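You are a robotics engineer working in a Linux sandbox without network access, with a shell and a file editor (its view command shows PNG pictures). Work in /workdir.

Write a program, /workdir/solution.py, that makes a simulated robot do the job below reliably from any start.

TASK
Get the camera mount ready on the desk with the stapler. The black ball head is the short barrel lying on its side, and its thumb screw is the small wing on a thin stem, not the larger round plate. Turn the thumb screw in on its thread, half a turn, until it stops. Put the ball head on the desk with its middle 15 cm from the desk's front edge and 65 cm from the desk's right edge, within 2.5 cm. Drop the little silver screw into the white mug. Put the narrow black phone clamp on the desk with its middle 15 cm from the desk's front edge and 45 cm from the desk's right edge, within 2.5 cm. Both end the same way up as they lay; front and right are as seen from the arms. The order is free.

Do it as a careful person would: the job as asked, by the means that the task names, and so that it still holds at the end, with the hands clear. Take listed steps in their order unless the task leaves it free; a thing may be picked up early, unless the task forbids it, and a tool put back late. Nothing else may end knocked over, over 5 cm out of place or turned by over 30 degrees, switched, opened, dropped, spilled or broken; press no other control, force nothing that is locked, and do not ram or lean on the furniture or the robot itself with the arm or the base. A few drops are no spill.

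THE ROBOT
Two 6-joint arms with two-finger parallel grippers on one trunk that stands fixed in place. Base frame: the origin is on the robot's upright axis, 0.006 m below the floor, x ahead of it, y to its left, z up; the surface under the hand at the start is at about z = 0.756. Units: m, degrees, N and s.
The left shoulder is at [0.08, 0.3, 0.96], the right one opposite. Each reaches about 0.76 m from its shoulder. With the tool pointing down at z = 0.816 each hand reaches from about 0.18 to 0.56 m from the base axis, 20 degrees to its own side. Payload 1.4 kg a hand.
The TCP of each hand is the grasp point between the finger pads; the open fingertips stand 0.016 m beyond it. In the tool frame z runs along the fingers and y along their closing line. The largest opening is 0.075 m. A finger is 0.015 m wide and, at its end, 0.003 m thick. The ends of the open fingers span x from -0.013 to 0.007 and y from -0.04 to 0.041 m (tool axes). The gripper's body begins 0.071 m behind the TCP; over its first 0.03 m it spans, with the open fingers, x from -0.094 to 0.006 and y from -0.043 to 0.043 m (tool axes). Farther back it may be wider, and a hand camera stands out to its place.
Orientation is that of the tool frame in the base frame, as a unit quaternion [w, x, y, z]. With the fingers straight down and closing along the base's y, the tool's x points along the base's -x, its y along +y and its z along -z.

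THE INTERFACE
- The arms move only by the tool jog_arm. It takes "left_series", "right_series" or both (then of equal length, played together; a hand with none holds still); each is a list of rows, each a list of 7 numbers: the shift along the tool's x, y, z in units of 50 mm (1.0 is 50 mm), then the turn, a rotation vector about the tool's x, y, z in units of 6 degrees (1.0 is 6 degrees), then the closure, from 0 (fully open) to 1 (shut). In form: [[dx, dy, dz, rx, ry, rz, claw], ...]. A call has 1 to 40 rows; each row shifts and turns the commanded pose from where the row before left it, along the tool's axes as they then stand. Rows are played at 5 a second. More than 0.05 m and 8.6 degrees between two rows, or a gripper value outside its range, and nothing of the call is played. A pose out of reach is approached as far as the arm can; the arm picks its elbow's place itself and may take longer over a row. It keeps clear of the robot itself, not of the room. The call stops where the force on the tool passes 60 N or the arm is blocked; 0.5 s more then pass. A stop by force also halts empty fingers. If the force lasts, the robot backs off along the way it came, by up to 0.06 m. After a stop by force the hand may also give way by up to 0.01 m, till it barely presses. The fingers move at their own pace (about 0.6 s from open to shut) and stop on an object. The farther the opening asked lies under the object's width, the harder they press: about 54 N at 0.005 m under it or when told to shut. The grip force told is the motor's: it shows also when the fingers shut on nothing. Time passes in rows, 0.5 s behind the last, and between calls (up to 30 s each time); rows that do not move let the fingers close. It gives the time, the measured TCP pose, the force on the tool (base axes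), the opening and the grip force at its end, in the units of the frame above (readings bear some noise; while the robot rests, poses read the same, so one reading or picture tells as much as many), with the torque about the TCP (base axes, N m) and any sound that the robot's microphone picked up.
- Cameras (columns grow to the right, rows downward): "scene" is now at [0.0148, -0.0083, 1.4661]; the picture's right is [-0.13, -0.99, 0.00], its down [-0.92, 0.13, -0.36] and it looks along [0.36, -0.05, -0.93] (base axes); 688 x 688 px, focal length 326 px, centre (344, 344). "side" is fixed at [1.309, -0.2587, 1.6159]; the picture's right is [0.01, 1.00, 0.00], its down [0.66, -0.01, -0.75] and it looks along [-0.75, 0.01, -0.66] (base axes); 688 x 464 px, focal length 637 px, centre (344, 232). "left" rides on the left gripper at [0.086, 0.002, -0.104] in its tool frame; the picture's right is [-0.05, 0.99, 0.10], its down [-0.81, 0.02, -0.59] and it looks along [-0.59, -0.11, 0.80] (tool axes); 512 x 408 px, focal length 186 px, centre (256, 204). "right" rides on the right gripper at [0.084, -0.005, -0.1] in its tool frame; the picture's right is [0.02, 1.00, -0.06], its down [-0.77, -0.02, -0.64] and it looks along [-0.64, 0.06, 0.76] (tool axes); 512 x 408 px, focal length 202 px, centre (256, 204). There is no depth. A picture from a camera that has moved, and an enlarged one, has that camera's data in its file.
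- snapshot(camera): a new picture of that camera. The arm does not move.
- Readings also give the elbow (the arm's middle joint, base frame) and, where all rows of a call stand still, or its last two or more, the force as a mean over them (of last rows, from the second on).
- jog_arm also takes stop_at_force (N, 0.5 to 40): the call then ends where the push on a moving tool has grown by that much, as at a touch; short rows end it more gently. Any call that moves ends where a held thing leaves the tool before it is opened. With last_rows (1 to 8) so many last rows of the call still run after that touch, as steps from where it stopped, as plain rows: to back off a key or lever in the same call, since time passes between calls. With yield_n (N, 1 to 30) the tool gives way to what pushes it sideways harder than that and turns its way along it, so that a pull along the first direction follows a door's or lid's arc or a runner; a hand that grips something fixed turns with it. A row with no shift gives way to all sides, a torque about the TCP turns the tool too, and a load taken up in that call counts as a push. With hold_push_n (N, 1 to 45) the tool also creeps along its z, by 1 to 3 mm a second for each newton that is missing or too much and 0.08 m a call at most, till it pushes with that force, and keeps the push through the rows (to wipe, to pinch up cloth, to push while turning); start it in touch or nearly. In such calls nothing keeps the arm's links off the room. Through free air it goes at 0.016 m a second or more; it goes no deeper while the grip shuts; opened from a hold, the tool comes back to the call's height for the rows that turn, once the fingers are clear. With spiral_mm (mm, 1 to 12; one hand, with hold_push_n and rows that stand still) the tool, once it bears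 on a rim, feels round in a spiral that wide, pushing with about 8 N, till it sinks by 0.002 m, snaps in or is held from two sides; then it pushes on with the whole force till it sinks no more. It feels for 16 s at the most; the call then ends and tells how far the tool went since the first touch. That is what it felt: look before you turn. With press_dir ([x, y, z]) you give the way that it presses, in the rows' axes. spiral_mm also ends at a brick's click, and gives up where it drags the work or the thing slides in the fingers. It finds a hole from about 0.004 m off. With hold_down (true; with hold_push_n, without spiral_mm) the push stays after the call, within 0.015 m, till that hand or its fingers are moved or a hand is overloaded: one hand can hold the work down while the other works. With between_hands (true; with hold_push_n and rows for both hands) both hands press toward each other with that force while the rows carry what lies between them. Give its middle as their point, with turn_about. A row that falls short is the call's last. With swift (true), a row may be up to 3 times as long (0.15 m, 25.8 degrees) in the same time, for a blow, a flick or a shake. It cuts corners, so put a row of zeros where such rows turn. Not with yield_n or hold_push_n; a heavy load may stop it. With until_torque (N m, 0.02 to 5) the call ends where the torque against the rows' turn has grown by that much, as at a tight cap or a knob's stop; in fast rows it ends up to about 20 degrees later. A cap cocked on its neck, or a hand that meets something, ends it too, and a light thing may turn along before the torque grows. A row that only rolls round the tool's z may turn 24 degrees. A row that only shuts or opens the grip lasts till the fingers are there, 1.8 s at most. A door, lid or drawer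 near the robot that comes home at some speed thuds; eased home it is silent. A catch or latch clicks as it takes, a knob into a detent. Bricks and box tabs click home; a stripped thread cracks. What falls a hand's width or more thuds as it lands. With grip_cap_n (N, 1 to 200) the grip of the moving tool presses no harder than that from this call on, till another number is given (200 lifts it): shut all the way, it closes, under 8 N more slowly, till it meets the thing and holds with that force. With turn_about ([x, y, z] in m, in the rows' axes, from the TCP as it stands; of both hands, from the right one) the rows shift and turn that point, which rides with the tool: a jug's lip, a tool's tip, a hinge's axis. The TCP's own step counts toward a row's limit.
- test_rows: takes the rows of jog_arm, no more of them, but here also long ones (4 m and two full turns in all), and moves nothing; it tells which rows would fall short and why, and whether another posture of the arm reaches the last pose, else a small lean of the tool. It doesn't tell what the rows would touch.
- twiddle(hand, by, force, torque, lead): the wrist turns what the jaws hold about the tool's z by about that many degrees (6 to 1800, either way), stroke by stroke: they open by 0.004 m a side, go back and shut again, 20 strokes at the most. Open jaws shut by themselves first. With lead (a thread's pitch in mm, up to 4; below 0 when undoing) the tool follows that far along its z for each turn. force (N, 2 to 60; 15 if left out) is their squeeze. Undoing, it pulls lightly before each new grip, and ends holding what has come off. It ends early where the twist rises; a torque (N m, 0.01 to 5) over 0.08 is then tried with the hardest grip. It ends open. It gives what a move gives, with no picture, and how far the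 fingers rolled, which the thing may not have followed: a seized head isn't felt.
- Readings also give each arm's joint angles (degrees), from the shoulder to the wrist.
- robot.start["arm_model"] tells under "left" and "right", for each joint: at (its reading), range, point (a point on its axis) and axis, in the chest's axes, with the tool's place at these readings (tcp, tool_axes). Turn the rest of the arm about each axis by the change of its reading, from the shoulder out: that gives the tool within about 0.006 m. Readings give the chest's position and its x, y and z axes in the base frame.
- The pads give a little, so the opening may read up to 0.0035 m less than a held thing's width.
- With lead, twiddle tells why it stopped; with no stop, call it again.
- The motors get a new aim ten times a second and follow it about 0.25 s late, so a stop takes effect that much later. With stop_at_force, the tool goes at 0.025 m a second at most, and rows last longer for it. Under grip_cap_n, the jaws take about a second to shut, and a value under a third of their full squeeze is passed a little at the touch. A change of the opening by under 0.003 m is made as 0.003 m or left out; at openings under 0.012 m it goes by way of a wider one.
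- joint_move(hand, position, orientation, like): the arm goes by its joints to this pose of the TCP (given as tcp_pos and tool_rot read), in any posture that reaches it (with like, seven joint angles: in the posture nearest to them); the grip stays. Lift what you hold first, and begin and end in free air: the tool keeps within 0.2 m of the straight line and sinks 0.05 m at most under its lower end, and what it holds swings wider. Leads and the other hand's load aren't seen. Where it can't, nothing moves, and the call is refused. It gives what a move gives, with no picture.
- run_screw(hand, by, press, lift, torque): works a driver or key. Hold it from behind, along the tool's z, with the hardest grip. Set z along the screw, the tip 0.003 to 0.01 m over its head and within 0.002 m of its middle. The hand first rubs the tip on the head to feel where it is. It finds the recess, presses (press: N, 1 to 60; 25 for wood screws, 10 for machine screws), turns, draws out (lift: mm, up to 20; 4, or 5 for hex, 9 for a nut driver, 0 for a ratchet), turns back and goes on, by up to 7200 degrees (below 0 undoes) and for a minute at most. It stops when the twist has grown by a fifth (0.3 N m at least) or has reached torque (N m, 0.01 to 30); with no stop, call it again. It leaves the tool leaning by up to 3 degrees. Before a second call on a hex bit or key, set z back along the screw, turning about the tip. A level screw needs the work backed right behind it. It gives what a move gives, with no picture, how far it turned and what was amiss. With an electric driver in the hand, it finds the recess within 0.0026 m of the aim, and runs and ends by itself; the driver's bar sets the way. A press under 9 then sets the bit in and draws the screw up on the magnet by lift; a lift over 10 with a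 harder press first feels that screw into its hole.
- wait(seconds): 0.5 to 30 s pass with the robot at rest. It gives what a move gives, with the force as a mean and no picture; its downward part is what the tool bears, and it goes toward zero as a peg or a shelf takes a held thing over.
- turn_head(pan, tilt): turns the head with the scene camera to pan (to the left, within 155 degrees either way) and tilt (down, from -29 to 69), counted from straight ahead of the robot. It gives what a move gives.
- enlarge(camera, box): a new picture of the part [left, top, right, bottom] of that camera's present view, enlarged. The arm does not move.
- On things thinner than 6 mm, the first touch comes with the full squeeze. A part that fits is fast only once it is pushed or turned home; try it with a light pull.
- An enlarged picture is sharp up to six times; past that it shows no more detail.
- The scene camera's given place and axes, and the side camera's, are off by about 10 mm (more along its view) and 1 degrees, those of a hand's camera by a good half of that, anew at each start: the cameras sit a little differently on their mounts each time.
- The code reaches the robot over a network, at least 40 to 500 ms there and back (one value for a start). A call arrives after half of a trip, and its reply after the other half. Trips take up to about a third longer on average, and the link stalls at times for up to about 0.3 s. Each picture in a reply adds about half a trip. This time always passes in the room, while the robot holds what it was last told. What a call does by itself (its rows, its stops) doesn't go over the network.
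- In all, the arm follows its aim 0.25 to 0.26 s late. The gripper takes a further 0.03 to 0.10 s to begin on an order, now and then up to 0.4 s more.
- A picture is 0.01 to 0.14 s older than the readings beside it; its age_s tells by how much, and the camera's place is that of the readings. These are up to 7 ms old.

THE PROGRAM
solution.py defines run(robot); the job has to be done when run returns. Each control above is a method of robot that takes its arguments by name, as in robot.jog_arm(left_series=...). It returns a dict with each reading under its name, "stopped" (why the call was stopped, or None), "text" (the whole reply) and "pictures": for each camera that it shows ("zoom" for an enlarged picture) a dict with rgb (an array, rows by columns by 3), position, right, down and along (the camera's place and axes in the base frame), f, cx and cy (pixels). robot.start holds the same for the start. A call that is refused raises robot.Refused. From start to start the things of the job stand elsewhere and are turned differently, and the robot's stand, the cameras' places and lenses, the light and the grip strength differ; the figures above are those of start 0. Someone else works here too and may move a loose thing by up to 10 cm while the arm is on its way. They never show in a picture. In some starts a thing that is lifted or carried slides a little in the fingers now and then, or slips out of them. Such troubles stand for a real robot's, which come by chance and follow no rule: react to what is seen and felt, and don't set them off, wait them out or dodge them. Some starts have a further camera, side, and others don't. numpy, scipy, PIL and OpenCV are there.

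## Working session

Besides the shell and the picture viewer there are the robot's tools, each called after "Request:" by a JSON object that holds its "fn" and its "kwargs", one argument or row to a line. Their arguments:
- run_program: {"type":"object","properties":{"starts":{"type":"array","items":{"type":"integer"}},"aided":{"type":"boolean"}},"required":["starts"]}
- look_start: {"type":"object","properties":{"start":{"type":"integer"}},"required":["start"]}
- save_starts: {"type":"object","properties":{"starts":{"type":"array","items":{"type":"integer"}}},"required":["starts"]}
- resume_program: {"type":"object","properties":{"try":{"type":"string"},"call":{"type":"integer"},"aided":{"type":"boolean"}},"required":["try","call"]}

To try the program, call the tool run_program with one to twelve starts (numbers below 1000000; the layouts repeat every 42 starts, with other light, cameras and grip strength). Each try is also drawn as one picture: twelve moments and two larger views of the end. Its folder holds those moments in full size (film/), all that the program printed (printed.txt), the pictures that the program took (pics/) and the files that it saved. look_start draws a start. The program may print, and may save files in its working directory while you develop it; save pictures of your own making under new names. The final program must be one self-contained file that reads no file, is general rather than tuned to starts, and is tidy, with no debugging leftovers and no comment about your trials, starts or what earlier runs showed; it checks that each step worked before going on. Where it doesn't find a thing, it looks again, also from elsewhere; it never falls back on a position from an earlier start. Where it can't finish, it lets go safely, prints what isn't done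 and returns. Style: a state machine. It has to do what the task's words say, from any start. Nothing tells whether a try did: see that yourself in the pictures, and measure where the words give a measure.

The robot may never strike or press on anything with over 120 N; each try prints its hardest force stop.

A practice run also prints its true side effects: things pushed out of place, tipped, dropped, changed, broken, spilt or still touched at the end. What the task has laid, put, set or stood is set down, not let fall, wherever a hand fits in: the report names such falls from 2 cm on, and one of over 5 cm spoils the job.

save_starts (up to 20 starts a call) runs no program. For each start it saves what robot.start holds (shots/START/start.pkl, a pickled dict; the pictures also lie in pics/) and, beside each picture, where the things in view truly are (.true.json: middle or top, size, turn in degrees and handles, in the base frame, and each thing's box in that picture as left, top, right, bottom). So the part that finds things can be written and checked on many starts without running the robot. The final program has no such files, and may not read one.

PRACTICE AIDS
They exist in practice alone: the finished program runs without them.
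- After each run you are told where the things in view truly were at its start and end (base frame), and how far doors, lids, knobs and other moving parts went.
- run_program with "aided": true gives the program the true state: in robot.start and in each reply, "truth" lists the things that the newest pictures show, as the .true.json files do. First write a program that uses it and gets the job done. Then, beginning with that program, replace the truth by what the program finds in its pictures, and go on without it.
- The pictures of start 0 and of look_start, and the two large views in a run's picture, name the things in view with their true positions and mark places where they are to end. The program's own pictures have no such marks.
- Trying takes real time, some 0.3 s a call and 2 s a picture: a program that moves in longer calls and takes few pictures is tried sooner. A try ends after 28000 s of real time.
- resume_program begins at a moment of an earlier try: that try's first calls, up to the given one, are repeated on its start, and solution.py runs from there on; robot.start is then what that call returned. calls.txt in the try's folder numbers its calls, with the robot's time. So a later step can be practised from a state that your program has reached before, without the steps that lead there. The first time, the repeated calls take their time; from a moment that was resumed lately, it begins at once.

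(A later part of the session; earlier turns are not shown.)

Request:
{"fn": "run_program", "kwargs": {
  "starts": [2,3,4,6,7,11,12,13,14,15,18,36],
  "aided": true
}}

```text
start 2: the program ran to its end; ended at 117 s after 65 calls; force stops 0; side effects: none; picture: runs/012_start2/film.png
truly, at the start (base frame, m): camera ball head middle [0.458, 0.128, 0.763], turned -89.0 degrees; front right desk top [0.454, -0.085, 0.746], turned -89.0 degrees; furniture screw middle [0.397, -0.037, 0.752], turned -10.0 degrees; mug middle [0.547, -0.023, 0.79], turned -67.0 degrees; phone clamp middle [0.693, -0.259, 0.759], turned -108.0 degrees; ball head camera plate middle [0.482, 0.109, 0.763], turned to -0.0 degrees (shut 0.0, open 120.0)
truly, at the end (base frame, m): camera ball head middle [0.458, 0.128, 0.763], turned -89.0 degrees; ball head thumb screw middle [0.46, 0.156, 0.763], turned to 0.0 degrees (shut 0.0, open 180.0); front right desk top [0.454, -0.085, 0.746], turned -89.0 degrees; furniture screw middle [0.397, -0.037, 0.752], turned -10.0 degrees; mug middle [0.547, -0.023, 0.79], turned -67.0 degrees; phone clamp middle [0.693, -0.259, 0.759], turned -108.0 degrees
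truly, parts that move: ball head camera plate turns from 0 (shut) to 120 (open) degrees: -0 at the start, -0 to -0 on the way, -0 at the end; ball head thumb screw turns from 0 (shut) to 180 (open) degrees: 0 at the start, 0 to 0 on the way, 0 at the end; stapler arm turns from 0 (shut) to 7 (open) degrees: 0 at the start, 0 to 0 on the way, 0 at the end; phone stand cradle turns from 0 (shut) to 50 (open) degrees: 0 at the start, 0 to 0 on the way, 0 at the end; staple magazine turns from 0 (shut) to 6 (open) degrees: -0 at the start, -0 to -0 on the way, -0 at the end
prepare: the left camera does not show the fingers
prepare: the left camera does not show the fingers
prepare: the left camera does not show the fingers
Not done: the little screw is not in the mug.
Not done: the thumb screw is not turned in to its stop.
Not done: the ball head is not in its place.
Not done: the phone clamp is not in its place.

start 3: the program ran to its end; ended at 436 s after 215 calls; force stops 0; side effects: none; picture: runs/012_start3/film.png
truly, at the start (base frame, m): camera ball head middle [0.488, 0.03, 0.769], turned -96.0 degrees; ball head thumb screw middle [0.494, 0.058, 0.769], turned to 0.0 degrees (shut 0.0, open 180.0); front right desk top [0.448, -0.11, 0.752], turned -87.0 degrees; furniture screw middle [0.24, -0.104, 0.757], turned -87.0 degrees; mug middle [0.409, -0.16, 0.796], turned 91.0 degrees; phone clamp middle [0.547, -0.232, 0.765], turned 28.0 degrees; stapler arm middle [0.516, 0.189, 0.794], turned to 0.0 degrees (shut 0.0, open 7.0); staple magazine middle [0.514, 0.191, 0.773], turned to -0.0 degrees (shut 0.0, open 6.0); stapler middle [0.515, 0.19, 0.765], turned -60.0 degrees; clamp jaw middle [0.529, -0.199, 0.762], slid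 to -0.0 (shut 0.0, open 0.032); ball head camera plate middle [0.51, 0.008, 0.769], turned to -0.0 degrees (shut 0.0, open 120.0); phone stand cradle middle [0.624, 0.114, 0.788], turned to 0.0 degrees (shut 0.0, open 50.0)
truly, at the end (base frame, m): camera ball head middle [0.311, -0.072, 0.769], turned -30.0 degrees; ball head thumb screw middle [0.288, -0.056, 0.769], turned to 180.0 degrees (shut 0.0, open 180.0); front right desk top [0.448, -0.11, 0.752], turned -87.0 degrees; furniture screw middle [0.41, -0.173, 0.763], turned -173.0 degrees; mug middle [0.408, -0.161, 0.796], turned 91.0 degrees; phone clamp middle [0.327, -0.277, 0.765], turned 45.0 degrees
truly, parts that move: ball head thumb screw turns from 0 (shut) to 180 (open) degrees: 0 at the start, 0 to 180 on the way, 180 at the end; stapler arm turns from 0 (shut) to 7 (open) degrees: 0 at the start, 0 to 0 on the way, 0 at the end; staple magazine turns from 0 (shut) to 6 (open) degrees: -0 at the start, -0 to -0 on the way, -0 at the end; clamp jaw slides from 0 (shut) to 32 (open) mm: -0 at the start, -0 to -0 on the way, -0 at the end; ball head camera plate turns from 0 (shut) to 120 (open) degrees: -0 at the start, -0 to 6.2 on the way, 5.1 at the end; phone stand cradle turns from 0 (shut) to 50 (open) degrees: 0 at the start, 0 to 0 on the way, 0 at the end
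take_screw: the screw cannot be reached
take_screw: the screw cannot be reached
take_to_goal: the thing is not where it was
take_screw: the screw cannot be reached
take_screw: the screw cannot be reached
take_screw: the screw cannot be reached
Not done: the little screw is not in the mug.

start 4: the program ran to its end; ended at 655 s after 316 calls; force stops 0; side effects: none; picture: runs/012_start4/film.png
truly, at the start (base frame, m): camera ball head middle [0.263, 0.034, 0.763], turned -73.0 degrees; ball head thumb screw middle [0.257, 0.061, 0.763], turned to 0.0 degrees (shut 0.0, open 180.0); front right desk top [0.45, -0.082, 0.746], turned -85.0 degrees; furniture screw middle [0.254, -0.046, 0.752], turned 28.0 degrees; mug middle [0.536, -0.066, 0.794], turned 86.0 degrees; phone clamp middle [0.693, -0.199, 0.759], turned -34.0 degrees; ball head camera plate middle [0.292, 0.022, 0.763], turned to -0.0 degrees (shut 0.0, open 120.0); stapler arm middle [0.562, 0.242, 0.788], turned to 0.0 degrees (shut 0.0, open 7.0); staple magazine middle [0.562, 0.246, 0.767], turned to -0.0 degrees (shut 0.0, open 6.0); stapler middle [0.562, 0.244, 0.759], turned -88.0 degrees
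truly, at the end (base frame, m): camera ball head middle [0.316, -0.041, 0.763], turned 45.0 degrees; ball head thumb screw middle [0.294, -0.059, 0.763], turned to 180.0 degrees (shut 0.0, open 180.0); front right desk top [0.45, -0.082, 0.746], turned -85.0 degrees; furniture screw middle [0.254, -0.046, 0.752], turned 28.0 degrees; mug middle [0.536, -0.066, 0.794], turned 86.0 degrees; phone clamp middle [0.719, -0.148, 0.759], turned -43.0 degrees
truly, parts that move: ball head thumb screw turns from 0 (shut) to 180 (open) degrees: 0 at the start, 0 to 180 on the way, 180 at the end; ball head camera plate turns from 0 (shut) to 120 (open) degrees: -0 at the start, -0 to 7.8 on the way, 6.3 at the end; stapler arm turns from 0 (shut) to 7 (open) degrees: 0 at the start, 0 to 0 on the way, 0 at the end; staple magazine turns from 0 (shut) to 6 (open) degrees: -0 at the start, -0 to -0 on the way, -0 at the end; phone stand cradle turns from 0 (shut) to 50 (open) degrees: 0 at the start, 0 to 0 on the way, 0 at the end; clamp jaw slides from 0 (shut) to 32 (open) mm: -0 at the start, -0 to -0 on the way, -0 at the end
take_screw: the fingers did not close on the screw
take_screw: the screw cannot be reached
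take_screw: the screw cannot be reached
present: stopped in row 11 (right hand): the held thing left the tool
take_to_goal: the thing is not where it was
take_to_goal: the fingers did not close on the clamp
take_to_goal: the fingers did not close on the clamp
take_screw: the screw cannot be reached
take_screw: the screw cannot be reached
take_screw: the screw cannot be reached
take_to_goal: the fingers did not close on the clamp
take_to_goal: the fingers did not close on the clamp
take_to_goal: the fingers did not close on the clamp
Not done: the little screw is not in the mug.
Not done: the phone clamp is not in its place.

start 6: the program ran to its end; ended at 316 s after 210 calls; force stops 0; side effects: none; picture: runs/012_start6/film.png
truly, at the start (base frame, m): camera ball head middle [0.506, -0.034, 0.772], turned -79.0 degrees; ball head thumb screw middle [0.504, -0.006, 0.772], turned to 0.0 degrees (shut 0.0, open 180.0); front right desk top [0.489, -0.155, 0.754], turned -96.0 degrees; furniture screw middle [0.277, -0.253, 0.761], turned -178.0 degrees; mug middle [0.639, -0.336, 0.802], turned 71.0 degrees; phone clamp middle [0.624, -0.469, 0.767], turned 26.0 degrees; ball head camera plate middle [0.533, -0.049, 0.772], turned to -0.0 degrees (shut 0.0, open 120.0); stapler arm middle [0.659, 0.005, 0.797], turned to 0.0 degrees (shut 0.0, open 7.0); stapler middle [0.659, 0.006, 0.767], turned -65.0 degrees
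truly, at the end (base frame, m): camera ball head middle [0.358, -0.089, 0.772], turned -60.0 degrees; ball head thumb screw middle [0.347, -0.063, 0.772], turned to 180.0 degrees (shut 0.0, open 180.0); front right desk top [0.489, -0.155, 0.754], turned -96.0 degrees; mug middle [0.639, -0.336, 0.802], turned 71.0 degrees; phone clamp middle [0.338, -0.297, 0.767], turned 30.0 degrees
truly, parts that move: ball head thumb screw turns from 0 (shut) to 180 (open) degrees: 0 at the start, 0 to 180 on the way, 180 at the end; ball head camera plate turns from 0 (shut) to 120 (open) degrees: -0 at the start, -0 to 4.8 on the way, 4.5 at the end; stapler arm turns from 0 (shut) to 7 (open) degrees: 0 at the start, 0 to 0 on the way, 0 at the end; phone stand cradle turns from 0 (shut) to 50 (open) degrees: 0 at the start, 0 to 0 on the way, 0 at the end; clamp jaw slides from 0 (shut) to 32 (open) mm: -0 at the start, -0 to -0 on the way, -0 at the end; staple magazine turns from 0 (shut) to 6 (open) degrees: -0 at the start, -0 to -0 on the way, -0 at the end
take_screw: the screw cannot be reached
take_screw: the screw cannot be reached
take_screw: the screw cannot be reached
take_screw: the screw cannot be reached
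take_screw: the screw cannot be reached
Not done: the little screw is not in the mug.

start 7: the program ran to its end; ended at 295 s after 183 calls; force stops 0; side effects: none; picture: runs/012_start7/film.png
truly, at the start (base frame, m): camera ball head middle [0.334, 0.115, 0.768], turned -104.0 degrees; ball head thumb screw middle [0.343, 0.142, 0.768], turned to 0.0 degrees (shut 0.0, open 180.0); front right desk top [0.511, -0.037, 0.751], turned -97.0 degrees; furniture screw middle [0.239, 0.009, 0.757], turned 148.0 degrees; mug middle [0.443, -0.098, 0.797], turned 7.0 degrees; phone clamp middle [0.627, -0.114, 0.764], turned 15.0 degrees; ball head camera plate middle [0.352, 0.09, 0.768], turned to -0.0 degrees (shut 0.0, open 120.0); stapler arm middle [0.643, 0.174, 0.793], turned to 0.0 degrees (shut 0.0, open 7.0); staple magazine middle [0.643, 0.177, 0.772], turned to -0.0 degrees (shut 0.0, open 6.0)
truly, at the end (base frame, m): camera ball head middle [0.379, 0.026, 0.768], turned -46.0 degrees; ball head thumb screw middle [0.361, 0.048, 0.768], turned to 180.0 degrees (shut 0.0, open 180.0); front right desk top [0.511, -0.037, 0.751], turned -97.0 degrees; furniture screw middle [0.45, -0.111, 0.763], turned -93.0 degrees; mug middle [0.443, -0.098, 0.797], turned 7.0 degrees; phone clamp middle [0.359, -0.181, 0.764], turned 30.0 degrees
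truly, parts that move: ball head thumb screw turns from 0 (shut) to 180 (open) degrees: 0 at the start, 0 to 180 on the way, 180 at the end; ball head camera plate turns from 0 (shut) to 120 (open) degrees: -0 at the start, -0 to 1.2 on the way, 1 at the end; stapler arm turns from 0 (shut) to 7 (open) degrees: 0 at the start, 0 to 0 on the way, 0 at the end; staple magazine turns from 0 (shut) to 6 (open) degrees: -0 at the start, -0 to -0 on the way, -0 at the end; clamp jaw slides from 0 (shut) to 32 (open) mm: -0 at the start, -0 to -0 on the way, -0 at the end; phone stand cradle turns from 0 (shut) to 50 (open) degrees: 0 at the start, 0 to 0 on the way, 0 at the end

start 11: the program ran to its end; ended at 434 s after 236 calls; force stops 0; side effects: none; picture: runs/012_start11/film.png
truly, at the start (base frame, m): camera ball head middle [0.647, -0.078, 0.76], turned -98.0 degrees; ball head thumb screw middle [0.653, -0.05, 0.76], turned to 0.0 degrees (shut 0.0, open 180.0); front right desk top [0.533, -0.124, 0.742], turned -93.0 degrees; mug middle [0.592, -0.344, 0.789], turned -115.0 degrees; phone clamp middle [0.743, -0.189, 0.755], turned 7.0 degrees
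truly, at the end (base frame, m): camera ball head middle [0.402, -0.069, 0.76], turned -60.0 degrees; ball head thumb screw middle [0.39, -0.043, 0.76], turned to 180.0 degrees (shut 0.0, open 180.0); front right desk top [0.533, -0.124, 0.742], turned -93.0 degrees; mug middle [0.592, -0.344, 0.789], turned -115.0 degrees; phone clamp middle [0.387, -0.275, 0.755], turned 1.0 degrees
truly, parts that move: ball head thumb screw turns from 0 (shut) to 180 (open) degrees: 0 at the start, 0 to 180 on the way, 180 at the end; stapler arm turns from 0 (shut) to 7 (open) degrees: 0 at the start, 0 to 0 on the way, 0 at the end; staple magazine turns from 0 (shut) to 6 (open) degrees: -0 at the start, -0 to -0 on the way, -0 at the end; ball head camera plate turns from 0 (shut) to 120 (open) degrees: -0 at the start, -0 to 0.2 on the way, 0.1 at the end; clamp jaw slides from 0 (shut) to 32 (open) mm: -0 at the start, -0 to -0 on the way, -0 at the end; phone stand cradle turns from 0 (shut) to 50 (open) degrees: 0 at the start, 0 to 0 on the way, 0 at the end
take_screw: the fingers did not close on the screw
take_screw: the screw cannot be reached
take_screw: the screw cannot be reached
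take_screw: the screw cannot be reached
take_screw: the screw cannot be reached
Not done: the little screw is not in the mug.

start 12: the program ran to its end; ended at 685 s after 419 calls; force stops 0; side effects: none; picture: runs/012_start12/film.png
truly, at the start (base frame, m): camera ball head middle [0.475, 0.132, 0.771], turned -103.0 degrees; front right desk top [0.5, 0.096, 0.753], turned -89.0 degrees; furniture screw middle [0.488, -0.164, 0.759], turned 104.0 degrees; mug middle [0.613, -0.217, 0.801], turned 49.0 degrees; phone clamp middle [0.75, -0.311, 0.767], turned -73.0 degrees; ball head camera plate middle [0.493, 0.107, 0.771], turned to -0.0 degrees (shut 0.0, open 120.0); stapler arm middle [0.67, 0.253, 0.796], turned to 0.0 degrees (shut 0.0, open 7.0); staple magazine middle [0.668, 0.256, 0.774], turned to -0.0 degrees (shut 0.0, open 6.0); stapler middle [0.669, 0.254, 0.766], turned -60.0 degrees; clamp jaw middle [0.786, -0.3, 0.764], slid to -0.0 (shut 0.0, open 0.032); phone stand cradle middle [0.777, 0.174, 0.79], turned to 0.0 degrees (shut 0.0, open 50.0); phone stand middle [0.773, 0.172, 0.764], turned -83.0 degrees
truly, at the end (base frame, m): camera ball head middle [0.36, 0.138, 0.771], turned -31.0 degrees; front right desk top [0.5, 0.096, 0.753], turned -89.0 degrees; furniture screw middle [0.585, -0.219, 0.765], turned 12.0 degrees; mug middle [0.613, -0.217, 0.801], turned 49.0 degrees; phone clamp middle [0.362, -0.047, 0.767], turned -146.0 degrees
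truly, parts that move: ball head camera plate turns from 0 (shut) to 120 (open) degrees: -0 at the start, -0 to 18.6 on the way, 8.3 at the end; stapler arm turns from 0 (shut) to 7 (open) degrees: 0 at the start, 0 to 0 on the way, 0 at the end; staple magazine turns from 0 (shut) to 6 (open) degrees: -0 at the start, -0 to -0 on the way, -0 at the end; clamp jaw slides from 0 (shut) to 32 (open) mm: -0 at the start, -0 to -0 on the way, -0 at the end; phone stand cradle turns from 0 (shut) to 50 (open) degrees: 0 at the start, 0 to 0 on the way, 0 at the end; ball head thumb screw turns from 0 (shut) to 180 (open) degrees: 0 at the start, 0 to 180 on the way, 180 at the end
take_screw: the screw cannot be reached
take_screw: the screw cannot be reached
take_ball_head: stopped in row 3 (right hand): the held thing left the tool
take_ball_head: the fingers did not close on the ball head
pinch_wing: the thing is not where it was
take_to_goal: the fingers did not close on the clamp
take_to_goal: the fingers did not close on the clamp
take_screw: the screw cannot be reached
take_screw: the screw cannot be reached
take_screw: the screw cannot be reached
Not done: the little screw is not in the mug.

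start 13: the program ran to its end; ended at 606 s after 392 calls; force stops 1, the hardest at 60 N; side effects: none; picture: runs/012_start13/film.png
truly, at the start (base frame, m): camera ball head middle [0.564, 0.01, 0.759], turned -95.0 degrees; ball head thumb screw middle [0.569, 0.038, 0.76], turned to 0.0 degrees (shut 0.0, open 180.0); front right desk top [0.469, -0.047, 0.742], turned -89.0 degrees; furniture screw middle [0.374, -0.135, 0.748], turned -90.0 degrees; mug middle [0.499, -0.265, 0.791], turned 72.0 degrees; phone clamp middle [0.71, -0.32, 0.755], turned -55.0 degrees; ball head camera plate middle [0.586, -0.011, 0.759], turned to -0.0 degrees (shut 0.0, open 120.0)
truly, at the end (base frame, m): camera ball head middle [0.325, 0.004, 0.76], turned -30.0 degrees; ball head thumb screw middle [0.301, 0.02, 0.76], turned to 180.0 degrees (shut 0.0, open 180.0); front right desk top [0.469, -0.047, 0.742], turned -89.0 degrees; furniture screw middle [0.503, -0.293, 0.754], turned -31.0 degrees; mug middle [0.499, -0.265, 0.791], turned 72.0 degrees; phone clamp middle [0.325, -0.198, 0.755], turned -75.0 degrees
truly, parts that move: ball head thumb screw turns from 0 (shut) to 180 (open) degrees: 0 at the start, 0 to 180 on the way, 180 at the end; ball head camera plate turns from 0 (shut) to 120 (open) degrees: -0 at the start, -0 to 0.7 on the way, 0.6 at the end; stapler arm turns from 0 (shut) to 7 (open) degrees: 0 at the start, 0 to 0 on the way, 0 at the end; staple magazine turns from 0 (shut) to 6 (open) degrees: -0 at the start, -0 to -0 on the way, -0 at the end; phone stand cradle turns from 0 (shut) to 50 (open) degrees: 0 at the start, 0 to 0 on the way, 0 at the end; clamp jaw slides from 0 (shut) to 32 (open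) mm: -0 at the start, -0 to -0 on the way, -0 at the end
prepare: the left camera does not show the fingers
take_screw: the fingers did not close on the screw
take_screw: the fingers did not close on the screw
take_screw: stopped in row 1 (right hand): the force on the tool passed its limit at 60 N (the readings are from after the stop)
take_ball_head: the fingers did not close on the ball head
take_screw: the screw cannot be reached

start 14: the program ran to its end; ended at 509 s after 254 calls; force stops 0; side effects: none; picture: runs/012_start14/film.png
truly, at the start (base frame, m): camera ball head middle [0.587, 0.086, 0.76], turned -101.0 degrees; ball head thumb screw middle [0.595, 0.113, 0.76], turned to 0.0 degrees (shut 0.0, open 180.0); front right desk top [0.5, -0.08, 0.743], turned -93.0 degrees; mug middle [0.496, -0.178, 0.79], turned 26.0 degrees; phone clamp middle [0.751, -0.297, 0.756], turned -5.0 degrees; ball head camera plate middle [0.606, 0.062, 0.76], turned to -0.0 degrees (shut 0.0, open 120.0)
truly, at the end (base frame, m): camera ball head middle [0.367, -0.016, 0.76], turned -46.0 degrees; ball head thumb screw middle [0.349, 0.006, 0.76], turned to 180.0 degrees (shut 0.0, open 180.0); front right desk top [0.5, -0.08, 0.743], turned -93.0 degrees; furniture screw middle [0.458, -0.132, 0.748], turned 45.0 degrees; mug middle [0.496, -0.178, 0.79], turned 26.0 degrees; phone clamp middle [0.751, -0.297, 0.756], turned -5.0 degrees
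truly, parts that move: ball head thumb screw turns from 0 (shut) to 180 (open) degrees: 0 at the start, 0 to 180 on the way, 180 at the end; ball head camera plate turns from 0 (shut) to 120 (open) degrees: -0 at the start, -0 to 1.3 on the way, 0.8 at the end; stapler arm turns from 0 (shut) to 7 (open) degrees: 0 at the start, 0 to 0 on the way, 0 at the end; staple magazine turns from 0 (shut) to 6 (open) degrees: -0 at the start, -0 to -0 on the way, -0 at the end; phone stand cradle turns from 0 (shut) to 50 (open) degrees: 0 at the start, 0 to 0 on the way, 0 at the end; clamp jaw slides from 0 (shut) to 32 (open) mm: -0 at the start, -0 to -0 on the way, -0 at the end
take_screw: the fingers did not close on the screw
take_screw: the thing is not where it was
take_screw: the thing is not where it was
take_to_goal: the clamp cannot be reached
take_to_goal: the clamp cannot be reached
take_to_goal: the clamp cannot be reached
take_screw: the thing is not where it was
take_screw: the thing is not where it was
take_screw: the thing is not where it was
take_to_goal: the clamp cannot be reached
take_to_goal: the clamp cannot be reached
take_to_goal: the clamp cannot be reached
Not done: the little screw is not in the mug.
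Not done: the phone clamp is not in its place.

start 15: the program ran to its end; ended at 416 s after 254 calls; force stops 0; side effects: none; picture: runs/012_start15/film.png
truly, at the start (base frame, m): camera ball head middle [0.481, -0.144, 0.763], turned -90.0 degrees; ball head thumb screw middle [0.484, -0.116, 0.763], turned to 0.0 degrees (shut 0.0, open 180.0); front right desk top [0.457, -0.122, 0.745], turned -95.0 degrees; furniture screw middle [0.331, -0.158, 0.751], turned -101.0 degrees; mug middle [0.518, -0.306, 0.791], turned 2.0 degrees; phone clamp middle [0.632, -0.331, 0.758], turned 141.0 degrees; ball head camera plate middle [0.505, -0.164, 0.763], turned to -0.0 degrees (shut 0.0, open 120.0); clamp jaw middle [0.608, -0.36, 0.756], slid to -0.0 (shut 0.0, open 0.032)
truly, at the end (base frame, m): camera ball head middle [0.323, -0.066, 0.763], turned -31.0 degrees; ball head thumb screw middle [0.3, -0.049, 0.763], turned to 180.0 degrees (shut 0.0, open 180.0); front right desk top [0.457, -0.122, 0.745], turned -95.0 degrees; mug middle [0.518, -0.306, 0.791], turned 2.0 degrees; phone clamp middle [0.296, -0.267, 0.758], turned -60.0 degrees
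truly, parts that move: ball head thumb screw turns from 0 (shut) to 180 (open) degrees: 0 at the start, 0 to 180 on the way, 180 at the end; ball head camera plate turns from 0 (shut) to 120 (open) degrees: -0 at the start, -0 to 1.2 on the way, 1.2 at the end; clamp jaw slides from 0 (shut) to 32 (open) mm: -0 at the start, -0 to -0 on the way, -0 at the end; stapler arm turns from 0 (shut) to 7 (open) degrees: 0 at the start, 0 to 0 on the way, 0 at the end; staple magazine turns from 0 (shut) to 6 (open) degrees: -0 at the start, -0 to -0 on the way, -0 at the end; phone stand cradle turns from 0 (shut) to 50 (open) degrees: 0 at the start, 0 to 0 on the way, 0 at the end
take_screw: the screw cannot be reached
take_screw: the screw cannot be reached
take_screw: the screw cannot be reached
take_screw: the fingers did not close on the screw
take_screw: the screw cannot be reached
Not done: the little screw is not in the mug.

start 18: the program ran to its end; ended at 328 s after 224 calls; force stops 0; side effects: none; picture: runs/012_start18/film.png
truly, at the start (base frame, m): camera ball head middle [0.4, -0.022, 0.759], turned -85.0 degrees; ball head thumb screw middle [0.4, 0.007, 0.759], turned to 0.0 degrees (shut 0.0, open 180.0); front right desk top [0.519, -0.021, 0.741], turned -85.0 degrees; furniture screw middle [0.246, -0.093, 0.747], turned 84.0 degrees; mug middle [0.543, -0.228, 0.79], turned -25.0 degrees; phone clamp middle [0.564, -0.067, 0.755], turned 94.0 degrees; ball head camera plate middle [0.426, -0.039, 0.759], turned to -0.0 degrees (shut 0.0, open 120.0); clamp jaw middle [0.526, -0.069, 0.752], slid to -0.0 (shut 0.0, open 0.032)
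truly, at the end (base frame, m): camera ball head middle [0.379, 0.009, 0.759], turned -45.0 degrees; ball head thumb screw middle [0.361, 0.03, 0.759], turned to 180.0 degrees (shut 0.0, open 180.0); front right desk top [0.519, -0.021, 0.741], turned -85.0 degrees; furniture screw middle [0.246, -0.093, 0.747], turned 84.0 degrees; mug middle [0.543, -0.228, 0.79], turned -25.0 degrees; phone clamp middle [0.406, -0.187, 0.755], turned 105.0 degrees
truly, parts that move: ball head thumb screw turns from 0 (shut) to 180 (open) degrees: 0 at the start, 0 to 180 on the way, 180 at the end; ball head camera plate turns from 0 (shut) to 120 (open) degrees: -0 at the start, -0 to 0.4 on the way, 0.3 at the end; clamp jaw slides from 0 (shut) to 32 (open) mm: -0 at the start, -0 to -0 on the way, -0 at the end; phone stand cradle turns from 0 (shut) to 50 (open) degrees: 0 at the start, 0 to 0 on the way, 0 at the end; stapler arm turns from 0 (shut) to 7 (open) degrees: 0 at the start, 0 to 0 on the way, 0 at the end; staple magazine turns from 0 (shut) to 6 (open) degrees: -0 at the start, -0 to -0 on the way, -0 at the end
take_screw: the screw cannot be reached
take_screw: the screw cannot be reached
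take_screw: the screw cannot be reached
take_to_goal: the fingers did not close on the clamp
take_screw: the screw cannot be reached
take_screw: the screw cannot be reached
take_screw: the screw cannot be reached
Not done: the little screw is not in the mug.

start 36: the program ran to its end; ended at 613 s after 433 calls; force stops 0; side effects: none; picture: runs/012_start36/film.png
truly, at the start (base frame, m): camera ball head middle [0.331, 0.365, 0.767], turned -64.0 degrees; ball head thumb screw middle [0.321, 0.391, 0.767], turned to 0.0 degrees (shut 0.0, open 180.0); front right desk top [0.387, 0.236, 0.749], turned -48.0 degrees; furniture screw middle [0.358, 0.004, 0.756], turned 131.0 degrees; mug middle [0.514, 0.078, 0.8], turned 54.0 degrees; phone clamp middle [0.649, 0.203, 0.763], turned -172.0 degrees; ball head camera plate middle [0.36, 0.358, 0.767], turned to -0.0 degrees (shut 0.0, open 120.0); stapler arm middle [0.322, 0.515, 0.792], turned to 0.0 degrees (shut 0.0, open 7.0); staple magazine middle [0.32, 0.517, 0.771], turned to -0.0 degrees (shut 0.0, open 6.0); phone stand cradle middle [0.421, 0.537, 0.786], turned to 0.0 degrees (shut 0.0, open 50.0); stapler middle [0.321, 0.516, 0.762], turned -38.0 degrees; phone stand middle [0.42, 0.532, 0.76], turned -35.0 degrees; clamp jaw middle [0.654, 0.166, 0.76], slid to -0.0 (shut 0.0, open 0.032)
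truly, at the end (base frame, m): camera ball head middle [0.255, 0.176, 0.767], turned 42.0 degrees; ball head thumb screw middle [0.233, 0.159, 0.767], turned to 180.0 degrees (shut 0.0, open 180.0); front right desk top [0.387, 0.236, 0.749], turned -48.0 degrees; mug middle [0.514, 0.078, 0.8], turned 54.0 degrees; phone clamp middle [0.392, 0.035, 0.763], turned 120.0 degrees; stapler arm middle [0.322, 0.515, 0.792], turned to 0.0 degrees (shut 0.0, open 7.0); staple magazine middle [0.32, 0.517, 0.771], turned to -0.0 degrees (shut 0.0, open 6.0); stapler middle [0.321, 0.516, 0.762], turned -38.0 degrees; phone stand cradle middle [0.421, 0.537, 0.786], turned to 0.0 degrees (shut 0.0, open 50.0); phone stand middle [0.42, 0.532, 0.76], turned -35.0 degrees
truly, parts that move: ball head thumb screw turns from 0 (shut) to 180 (open) degrees: 0 at the start, 0 to 180 on the way, 180 at the end; ball head camera plate turns from 0 (shut) to 120 (open) degrees: -0 at the start, -0 to 1.4 on the way, 0.2 at the end; stapler arm turns from 0 (shut) to 7 (open) degrees: 0 at the start, 0 to 0 on the way, 0 at the end; staple magazine turns from 0 (shut) to 6 (open) degrees: -0 at the start, -0 to -0 on the way, -0 at the end; phone stand cradle turns from 0 (shut) to 50 (open) degrees: 0 at the start, 0 to 0 on the way, 0 at the end; clamp jaw slides from 0 (shut) to 32 (open) mm: -0 at the start, -0 to -0 on the way, -0 at the end
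take_screw: the screw cannot be reached
take_screw: the thing is not where it was
take_ball_head: the thing is not where it was
set_down: jog_arm was refused: row 1 steps farther than a row can; nothing moved
take_to_goal: the fingers did not close on the clamp
take_screw: the screw cannot be reached
take_screw: the fingers did not close on the screw
take_screw: the screw cannot be reached
Not done: the little screw is not in the mug.
```

```bash
cd /workdir && for s in 3 4 6 7 11 12 13 14 15 18 36; do echo "-- $s: $(grep glitter runs/012_start$s/trace.txt | awk '{print $1,$4,$7,$8}' | head -14 | tr '\n' ';')"; done; grep -h mount runs/012_start*/trace.txt | awk '{printf "%s ", $NF}'
```

```text
-- 3: 10 q0.58 [237 -107;46 q0.58 [235 -105;48 q0.69 [237 -104;52 q0.75 [237 -104;70 q0.26 [766 -374;71 q0.65 [767 -398;76 q0.27 [766 -374;77 q0.12 [245 -212;78 q0.66 [767 -398;83 q0.28 [766 -374;84 q0.12 [245 -212;85 q0.64 [767 -396;150 q0.28 [766 -376;151 q0.67 [767 -398;
-- 4: 10 q0.69 [729 251;48 q0.71 [248 -47;51 q0.67 [252 -46;54 q0.66 [252 -46;67 q0.71 [731 251;72 q0.70 [731 251;77 q0.71 [731 251;109 q0.69 [248 -49;130 q0.70 [248 -49;228 q0.21 [252 -189;229 q0.03 [444 46;230 q0.18 [764 -159;231 q0.08 [301 338;232 q0.20 [772 -256;
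-- 6: 10 q0.59 [276 -259;46 q0.60 [275 -257;48 q0.61 [274 -254;52 q0.60 [274 -254;75 q0.65 [823 121;80 q0.68 [823 121;85 q0.69 [822 119;159 q0.67 [823 121;195 q0.67 [823 121;200 q0.68 [823 121;205 q0.66 [823 121;210 q0.66 [823 121;
-- 7: 10 q0.71 [236 7;48 q0.76 [236 6;51 q0.69 [235 10;53 q0.70 [235 10;74 q0.19 [293 -102;75 q0.08 [444 403;76 q0.02 [528 91;77 q0.24 [212 -77;78 q0.01 [510 433;
-- 11: 10 q0.75 [413 -278;48 q0.66 [415 -280;50 q0.58 [418 -279;54 q0.59 [418 -279;67 q0.69 [415 -280;69 q0.58 [418 -279;71 q0.64 [418 -279;95 q0.72 [848 169;100 q0.73 [848 169;177 q0.74 [848 169;221 q0.73 [848 169;226 q0.72 [848 169;231 q0.73 [848 169;236 q0.74 [848 169;
-- 12: 10 q0.68 [487 -167;46 q0.71 [481 -165;48 q0.62 [482 -163;50 q0.71 [482 -163;76 q0.72 [804 -204;81 q0.73 [804 -204;86 q0.73 [804 -204;115 q0.71 [804 -204;142 q0.72 [804 -204;192 q0.71 [804 -204;229 q0.72 [804 -204;256 q0.73 [804 -204;283 q0.72 [804 -204;288 q0.71 [804 -204;
-- 13: 10 q0.74 [367 -137;34 q0.70 [365 -135;72 q0.68 [367 -135;74 q0.76 [370 -135;79 q0.73 [370 -135;93 q0.67 [367 -143;95 q0.71 [368 -140;100 q0.65 [368 -140;120 q0.59 [359 -159;122 q0.66 [361 -157;130 q0.65 [361 -157;143 q0.65 [760 265;173 q0.65 [760 265;261 q0.69 [377 -151;
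-- 14: 10 q0.68 [423 -101;48 q0.70 [427 -104;50 q0.91 [427 -98;52 q0.80 [427 -98;67 q0.57 [451 -135;70 q0.31 [451 -131;76 q0.57 [449 -135;78 q0.34 [452 -131;85 q0.55 [451 -135;122 q0.51 [451 -135;194 q0.55 [449 -135;199 q0.56 [449 -135;204 q0.53 [449 -135;209 q0.57 [449 -135;
-- 15: 10 q0.70 [325 -158;48 q0.68 [326 -160;50 q0.74 [329 -158;52 q0.64 [329 -158;70 q0.37 [782 140;71 q0.64 [730 -455;76 q0.36 [782 140;77 q0.67 [783 160;82 q0.37 [782 140;83 q0.15 [242 -193;84 q0.66 [783 160;162 q0.65 [730 -455;196 q0.36 [782 140;197 q0.65 [783 160;
-- 18: 10 q0.69 [848 -297;48 q0.70 [856 -300;53 q0.70 [856 -300;58 q0.70 [856 -300;63 q0.70 [856 -300;139 q0.71 [856 -300;164 q0.71 [856 -300;209 q0.71 [856 -300;214 q0.70 [856 -300;219 q0.71 [856 -300;224 q0.71 [856 -300;
-- 36: 10 q0.57 [355 3;47 q0.56 [355 3;49 q0.54 [355 4;51 q0.57 [355 4;78 q0.20 [293 30;79 q0.27 [416 -234;80 q0.31 [249 766;81 q0.34 [255 783;82 q0.50 [267 823;87 q0.20 [293 30;88 q0.21 [488 -314;89 q0.33 [257 787;90 q0.26 [416 -234;91 q0.30 [248 764;
q0.77 q0.53 q0.55 q0.49 q0.40 q0.58 q0.58 q0.53 q0.69 q0.71 q0.57 q0.52 q0.57 q0.55 q0.72 q0.67 q0.53 q0.49 q0.53 q0.68 q0.57 q0.50 
```

```bash
cd /workdir && cat dev/grid.py; r=runs/012_start; python dev/grid.py 4 380 ${r}3/fits/071* ${r}4/fits/010* ${r}6/fits/075* ${r}12/fits/076* ${r}15/fits/071* ${r}36/fits/082* ${r}14/fits/{050,052,070}* ${r}4/fits/054* ${r}11/fits/054* ${r}13/fits/079*
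```

```text
import sys,cv2,numpy as np,os
# grid.py cols width files...
cols=int(sys.argv[1]); w=int(sys.argv[2]); ims=[]
for f in sys.argv[3:]:
    im=cv2.imread(f); h=int(im.shape[0]*w/im.shape[1]); im=cv2.resize(im,(w,h),interpolation=cv2.INTER_AREA if w<im.shape[1] else cv2.INTER_CUBIC)
    g=float(os.environ.get('G',1))
    if g!=1: im=(255*(im/255.)**g).astype(np.uint8)
    cv2.putText(im,(f.split('start')[1].split('/')[0]+':' if 'start' in f else '')+os.path.basename(f)[:-4],(3,14),0,0.5,(0,255,255),1); ims.append(im)
H=max(i.shape[0] for i in ims); ims=[np.pad(i,((0,H-i.shape[0]),(0,0),(0,0))) for i in ims]
while len(ims)%cols: ims.append(ims[0]*0)
cv2.imwrite('/tmp/m.png',np.vstack([np.hstack(ims[i:i+cols]) for i in range(0,len(ims),cols)]))
```

View /tmp/m.png

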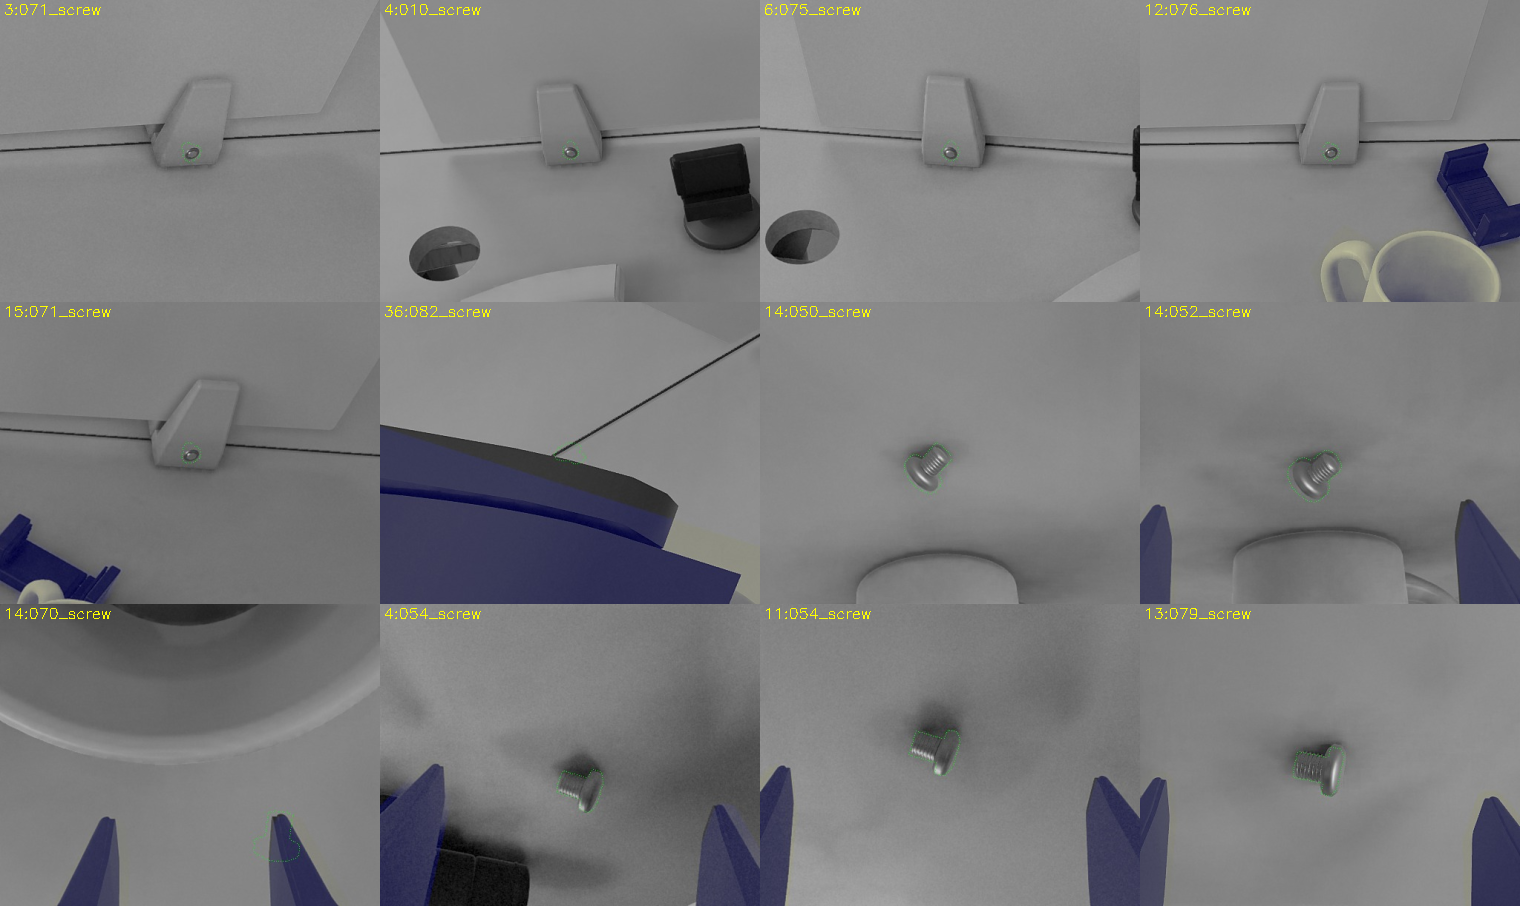

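```bash
cd /workdir && cat > dev/tr.sh <<'E'
#!/bin/bash
# tr.sh run start from to
awk -v a=$3 -v b=$4 '$1>=a && $1<=b' runs/$1_start$2/trace.txt | grep -v -E "route|  mug|  dark|glitter|${5:-zzzz}" | sed -E 's/ \+- \[[^]]*\]\[[^]]*\]//; s/^ *([0-9]+) +[0-9.]+ +/\1 /; s/right/R/; s/left/L/' | cut -c1-130
E
chmod +x dev/tr.sh; dev/tr.sh 012 13 50 142 '==|things'; echo; dev/tr.sh 012 4 48 62 '==|things' | tail -8; echo; dev/tr.sh 012 11 48 62 '==|things'| tail -8; echo; dev/tr.sh 012 14 48 62 '==|things' | tail -10; grep -h -E "touch" runs/012_start{4,11,14}/trace.txt | awk '$1<45'
```

```text
60 touch R n9 [401.3 -17.2 760.0]
62 grip R 75 -> 75.0 0.1
64 grip R 25 -> 25.2 0.0
65 mount [-5.0 -0.5 -1.2][-0.1 -0.2 -0.3] q0.58
66 TEXT R hand out of reach, approached as far as the arm can: row 20 (row 20: the arm would meet the robot's body; short by 0.006
67 desk ('[185 -649 743]', 0.9, '[608 1192]')
72 take screw R margin 60 cost 0.0 [-1 -5 12] [90 -18 0]
74 sight R [-2.2 1.1 -2.4][0.2 0.4 0.0]  True
78 settle R n4 [0.8 0.7 0.5][0.1 -0.2 0.1] lead [8 -1 6] F [2 2 -2]
79 sight R [-2.2 1.1 -2.4][0.2 0.4 0.0]  True
80 grip R 32 -> 32.5 0.2
81 settle R n1 [-1.1 -0.8 -0.1][-0.0 -0.1 0.1] lead [1 -4 -3] F [-2 -1 1]
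84 settle R n3 [-0.2 0.3 -1.1][0.2 0.1 -0.1] lead [7 -2 6] F [2 1 -1]
85 ~ furniture screw [0.382, -0.135, 0.754] -96.0 20
85 grip R 0 -> 2.5 60.4
86 ~ furniture screw [0.371, -0.141, 0.747] -96.0 92
86 grip R 32 -> 31.5 0.1
87 TROUBLE take the fingers did not close on the screw
93 take screw R margin 60 cost 0.0 [-1 -5 12] [90 -18 0]
95 sight R [-3.8 1.9 -1.2][1.1 0.7 0.0]  True
99 settle R n4 [1.0 0.6 -0.1][-0.1 -0.2 -0.1] lead [8 -0 8] F [-2 -1 -2]
100 sight R [-3.6 1.5 -1.3][1.2 0.7 0.0]  True
101 grip R 32 -> 32.5 0.0
105 settle R n4 [1.4 0.4 0.5][-0.0 0.0 -0.1] lead [8 -1 6] F [-2 -1 -2]
111 settle R n6 [-0.4 0.1 0.7][0.1 0.1 0.1] lead [8 -1 5] F [-1 0 -2]
112 ~ furniture screw [0.378, -0.142, 0.753] -108.0 94
112 grip R 0 -> 2.7 59.9
113 ~ furniture screw [0.367, -0.157, 0.747] -4.0 97
113 grip R 32 -> 31.7 0.1
114 TROUBLE take the fingers did not close on the screw
120 take screw R margin 60 cost 0.0 [-1 -5 12] [90 -18 0]
122 sight R [-6.1 0.9 -2.0][1.1 1.2 0.1]  True
129 settle R n7 [0.9 1.3 0.0][-0.0 -0.3 -0.0] lead [6 -2 1] F [-5 -1 1]
130 sight R [-7.9 1.5 -0.4][0.4 0.5 -0.0]  True
131 grip R 32 -> 32.3 0.1
133 settle R n2 [0.7 -0.1 -0.7][0.2 -0.3 -0.0] lead [5 -2 2] F [-3 -1 0]
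136 settle R n3 [-0.2 0.6 -0.5][-0.1 0.1 0.2] lead [4 -2 0] F [-4 -2 1]
137 STOPPED stopped in row 1 (R hand): the force on the tool passed its limit at 60 N (the readings are from after the stop); the 
137 ~ furniture screw [0.385, -0.162, 0.749] 86.0 51
137 TROUBLE play stopped in row 1 (R hand): the force on the tool passed its limit at 60 N (the readings are from after the stop)
138 ~ furniture screw [0.385, -0.152, 0.746] -83.0 131

53 settle R n2 [-1.0 -0.1 -1.6][-0.1 0.0 -0.2] lead [-3 -0 1] F [4 2 -2]
54 sight R [1.1 -11.1 -14.5][-1.3 1.6 0.0]  True
55 grip R 32 -> 32.0 0.1
55 settle R n0 [-0.3 0.9 -0.1][0.8 1.7 -0.4] lead [-2 0 1] F [1 1 -1]
57 settle R n2 [-0.0 -0.2 -0.4][-0.1 0.0 -0.1] lead [1 0 -2] F [2 2 -1]
58 grip R 0 -> 0.0 44.5
59 grip R 32 -> 32.0 0.1
60 TROUBLE take the fingers did not close on the screw

50 sight R [6.2 3.8 1.9][0.7 -1.1 -0.1]  True
53 settle R n3 [-0.2 -1.0 0.3][0.0 0.1 0.0] lead [1 2 3] F [3 0 -2]
54 sight R [5.3 3.3 8.0][-1.3 -2.2 -0.1]  True
55 grip R 32 -> 31.7 0.0
56 settle R n1 [-1.1 -0.8 1.2][-0.3 -0.1 -0.1] lead [3 1 -3] F [-3 1 0]
59 settle R n3 [0.5 0.5 5.0][0.1 0.1 -0.0] lead [-2 3 -20] F [-2 -0 11]
60 grip R 32 -> 31.9 0.8
61 TROUBLE take the fingers did not close on the screw

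50 sight R [3.4 -0.4 2.4][-0.1 -0.6 0.0]  True
51 settle R n1 [0.5 -0.4 -0.2][-0.0 -0.1 -0.2] lead [-3 0 -6] F [-0 0 0]
52 sight R [3.3 0.9 4.9][0.5 -0.1 0.0]  True
53 grip R 32 -> 32.0 0.0
54 settle R n1 [0.5 0.7 1.2][0.4 0.2 -0.0] lead [-2 -1 -5] F [-1 -1 1]
58 settle R n4 [0.5 -0.7 0.2][-0.1 -0.2 0.0] lead [-3 -1 -3] F [-4 -3 2]
59 ~ furniture screw [0.458, -0.132, 0.748] 45.0 11
59 grip R 0 -> 0.0 43.4
60 grip R 32 -> 32.0 0.0
61 TROUBLE take the fingers did not close on the screw
 20   44.5   touch left n9 [402.5 99.3 762.4]
 36   77.9   touch right n9 [362.5 -198.9 761.0]
 20   41.9   touch left n9 [402.6 37.9 759.8]
 36   75.4   touch right n9 [402.0 -19.7 759.9]
 20   41.5   touch left n9 [362.6 99.4 759.5]
 36   73.8   touch right n9 [362.3 -18.2 759.1]
```

```bash
cd /workdir && for s in 4 12 18 36 13; do echo "-- $s"; grep -B10 -E "did not close on the (clamp|ball)" runs/012_start$s/trace.txt | grep -E "take |sight|settle|grip .* 0 ->|~" | sed -E 's/ \+- \[[^]]*\]\[[^]]*\]//; s/^ *([0-9]+) +[0-9.]+ +/\1 /; s/right/R/; s/left/L/' | grep -B4 TROUBLE | grep -v -E "^--|TROUBLE"| head -9 | cut -c1-110; grep -E "  take clamp" runs/012_start$s/trace.txt | head -3 | cut -c1-100; done
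```

```text
-- 4
242 settle R n0 [-15.5 -2.0 36.0][2.4 -1.2 -0.0] lead [-5 1 -27] F [0 -0 1]
243 sight R [-3.1 -12.6 -17.1][-1.3 4.9 1.9] q0.88 True
244 settle R n0 [-23.4 -6.0 43.5][2.4 -1.2 0.1] lead [-4 1 -25] F [-1 -1 1]
244 settle R n0 [-38.3 -13.8 61.5][2.4 -1.2 0.1] lead [-4 1 -25] F [-1 -1 1]
255 settle R n0 [-14.9 -9.7 37.8][-0.5 -1.0 -0.1] lead [-0 2 -19] F [-10 -2 1]
256 sight R [-3.5 -12.2 -16.4][-1.3 5.0 2.0] q0.89 True
257 settle R n0 [-22.4 -13.6 47.1][-0.5 -1.0 -0.1] lead [-0 2 -19] F [-4 -1 1]
257 settle R n0 [-37.3 -21.4 65.1][-0.5 -1.0 -0.1] lead [-0 2 -19] F [-4 -1 1]
282 settle R n0 [-12.5 -5.2 46.4][-0.1 -1.8 0.5] lead [-3 -0 -28] F [-5 -0 3]
232  434.7   take clamp right margin 29 cost 5.8 [-34 1 19] [-10 -43 0]
240  465.4   take clamp right margin 22 cost 9.2 [-34 2 19] [-20 -43 -0]
252  497.3   take clamp right margin 18 cost 9.2 [-34 2 19] [-20 -43 -0]
-- 12
123 settle R n6 [-0.2 0.5 0.3][0.2 -0.2 0.1] lead [-0 3 11] F [4 7 -2]
124 sight R [-2.0 -9.3 -4.3][-0.8 -0.8 -2.3] q0.89 True
126 settle R n1 [1.3 -0.0 -0.6][0.1 0.0 0.0] lead [0 1 -2] F [-5 -7 1]
133 settle R n7 [3.4 4.4 5.0][1.0 -0.9 0.0] lead [2 5 14] F [-2 -4 -2]
238 settle L n6 [0.3 -1.2 -0.9][-0.2 -0.0 0.0] lead [4 10 -5] F [0 -0 0]
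239 sight L [-0.2 6.5 -2.4][4.7 -0.4 -5.1] q0.93 True
241 settle L n1 [-0.6 -0.9 1.1][-0.0 -0.1 0.3] lead [3 11 -13] F [-1 2 3]
248 settle L n7 [3.3 -5.1 5.6][-0.6 -0.4 -0.2] lead [5 8 -8] F [-3 4 1]
264 settle L n6 [-0.8 1.0 -1.5][0.2 0.1 0.2] lead [7 7 2] F [2 -5 -0]
192  314.9   take clamp right margin 13 cost 6.3 [-34 1 18] [-10 -48 -0]
229  376.0   take clamp left margin 27 cost 0.0 [-34 0 21] [0 -18 0]
256  425.3   take clamp left margin 28 cost 0.0 [-34 0 21] [0 -18 0]
-- 18
143 settle R n2 [-0.7 0.4 -0.8][-0.1 0.3 -0.2] lead [9 1 14] F [-1 -1 -1]
144 sight R [2.2 0.6 -1.7][-2.4 -2.5 2.1] q0.92 True
149 settle R n4 [-0.4 -1.0 0.1][-0.3 0.2 0.1] lead [7 1 12] F [-3 -2 -1]
156 settle R n7 [-2.9 -1.1 -4.6][-0.2 0.3 0.2] lead [5 -1 8] F [3 1 -0]
139  200.5   take clamp right margin 32 cost 0.0 [-34 0 21] [0 -18 0]
164  239.4   take clamp right margin 36 cost 0.0 [-34 0 21] [0 -18 0]
-- 36
256 settle L n1 [-0.8 0.2 1.1][0.2 0.3 0.1] lead [-2 1 -8] F [-5 1 2]
257 sight L [-1.5 -0.7 6.7][-3.2 -3.0 1.4] q0.77 True
259 settle L n1 [-0.5 -0.5 1.0][-0.0 0.2 0.2] lead [1 1 -5] F [-7 1 1]
266 settle L n7 [4.3 -1.3 4.3][-0.3 -0.8 -0.1] lead [-1 0 -4] F [6 -1 0]
252  370.9   take clamp left margin 27 cost 5.0 [33 -0 29] [-90 -38 0]
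279  409.7   take clamp left margin 27 cost 4.5 [33 13 29] [-90 -33 0]
327  472.0   take clamp right margin 25 cost 0.0 [-34 0 21] [0 -18 0]
-- 13
149 settle R n4 [0.2 0.3 0.8][0.1 -0.3 0.2] lead [10 -1 4] F [-3 -1 -1]
150 sight R [-3.6 -3.5 -4.8][3.8 0.2 -4.3] q0.90 True
158 settle R n7 [0.5 2.0 2.0][0.2 -0.5 0.2] lead [6 -4 -0] F [4 4 -0]
165 settle R n7 [-3.6 -3.1 -6.9][-0.2 0.4 -0.0] lead [4 -5 -7] F [3 2 -1]
261  402.4   take clamp right margin 28 cost 9.2 [-34 2 19] [-20 -43 -0]
302  469.5   take clamp right margin 60 cost 0.0 [24 0 21] [0 -18 0]
```

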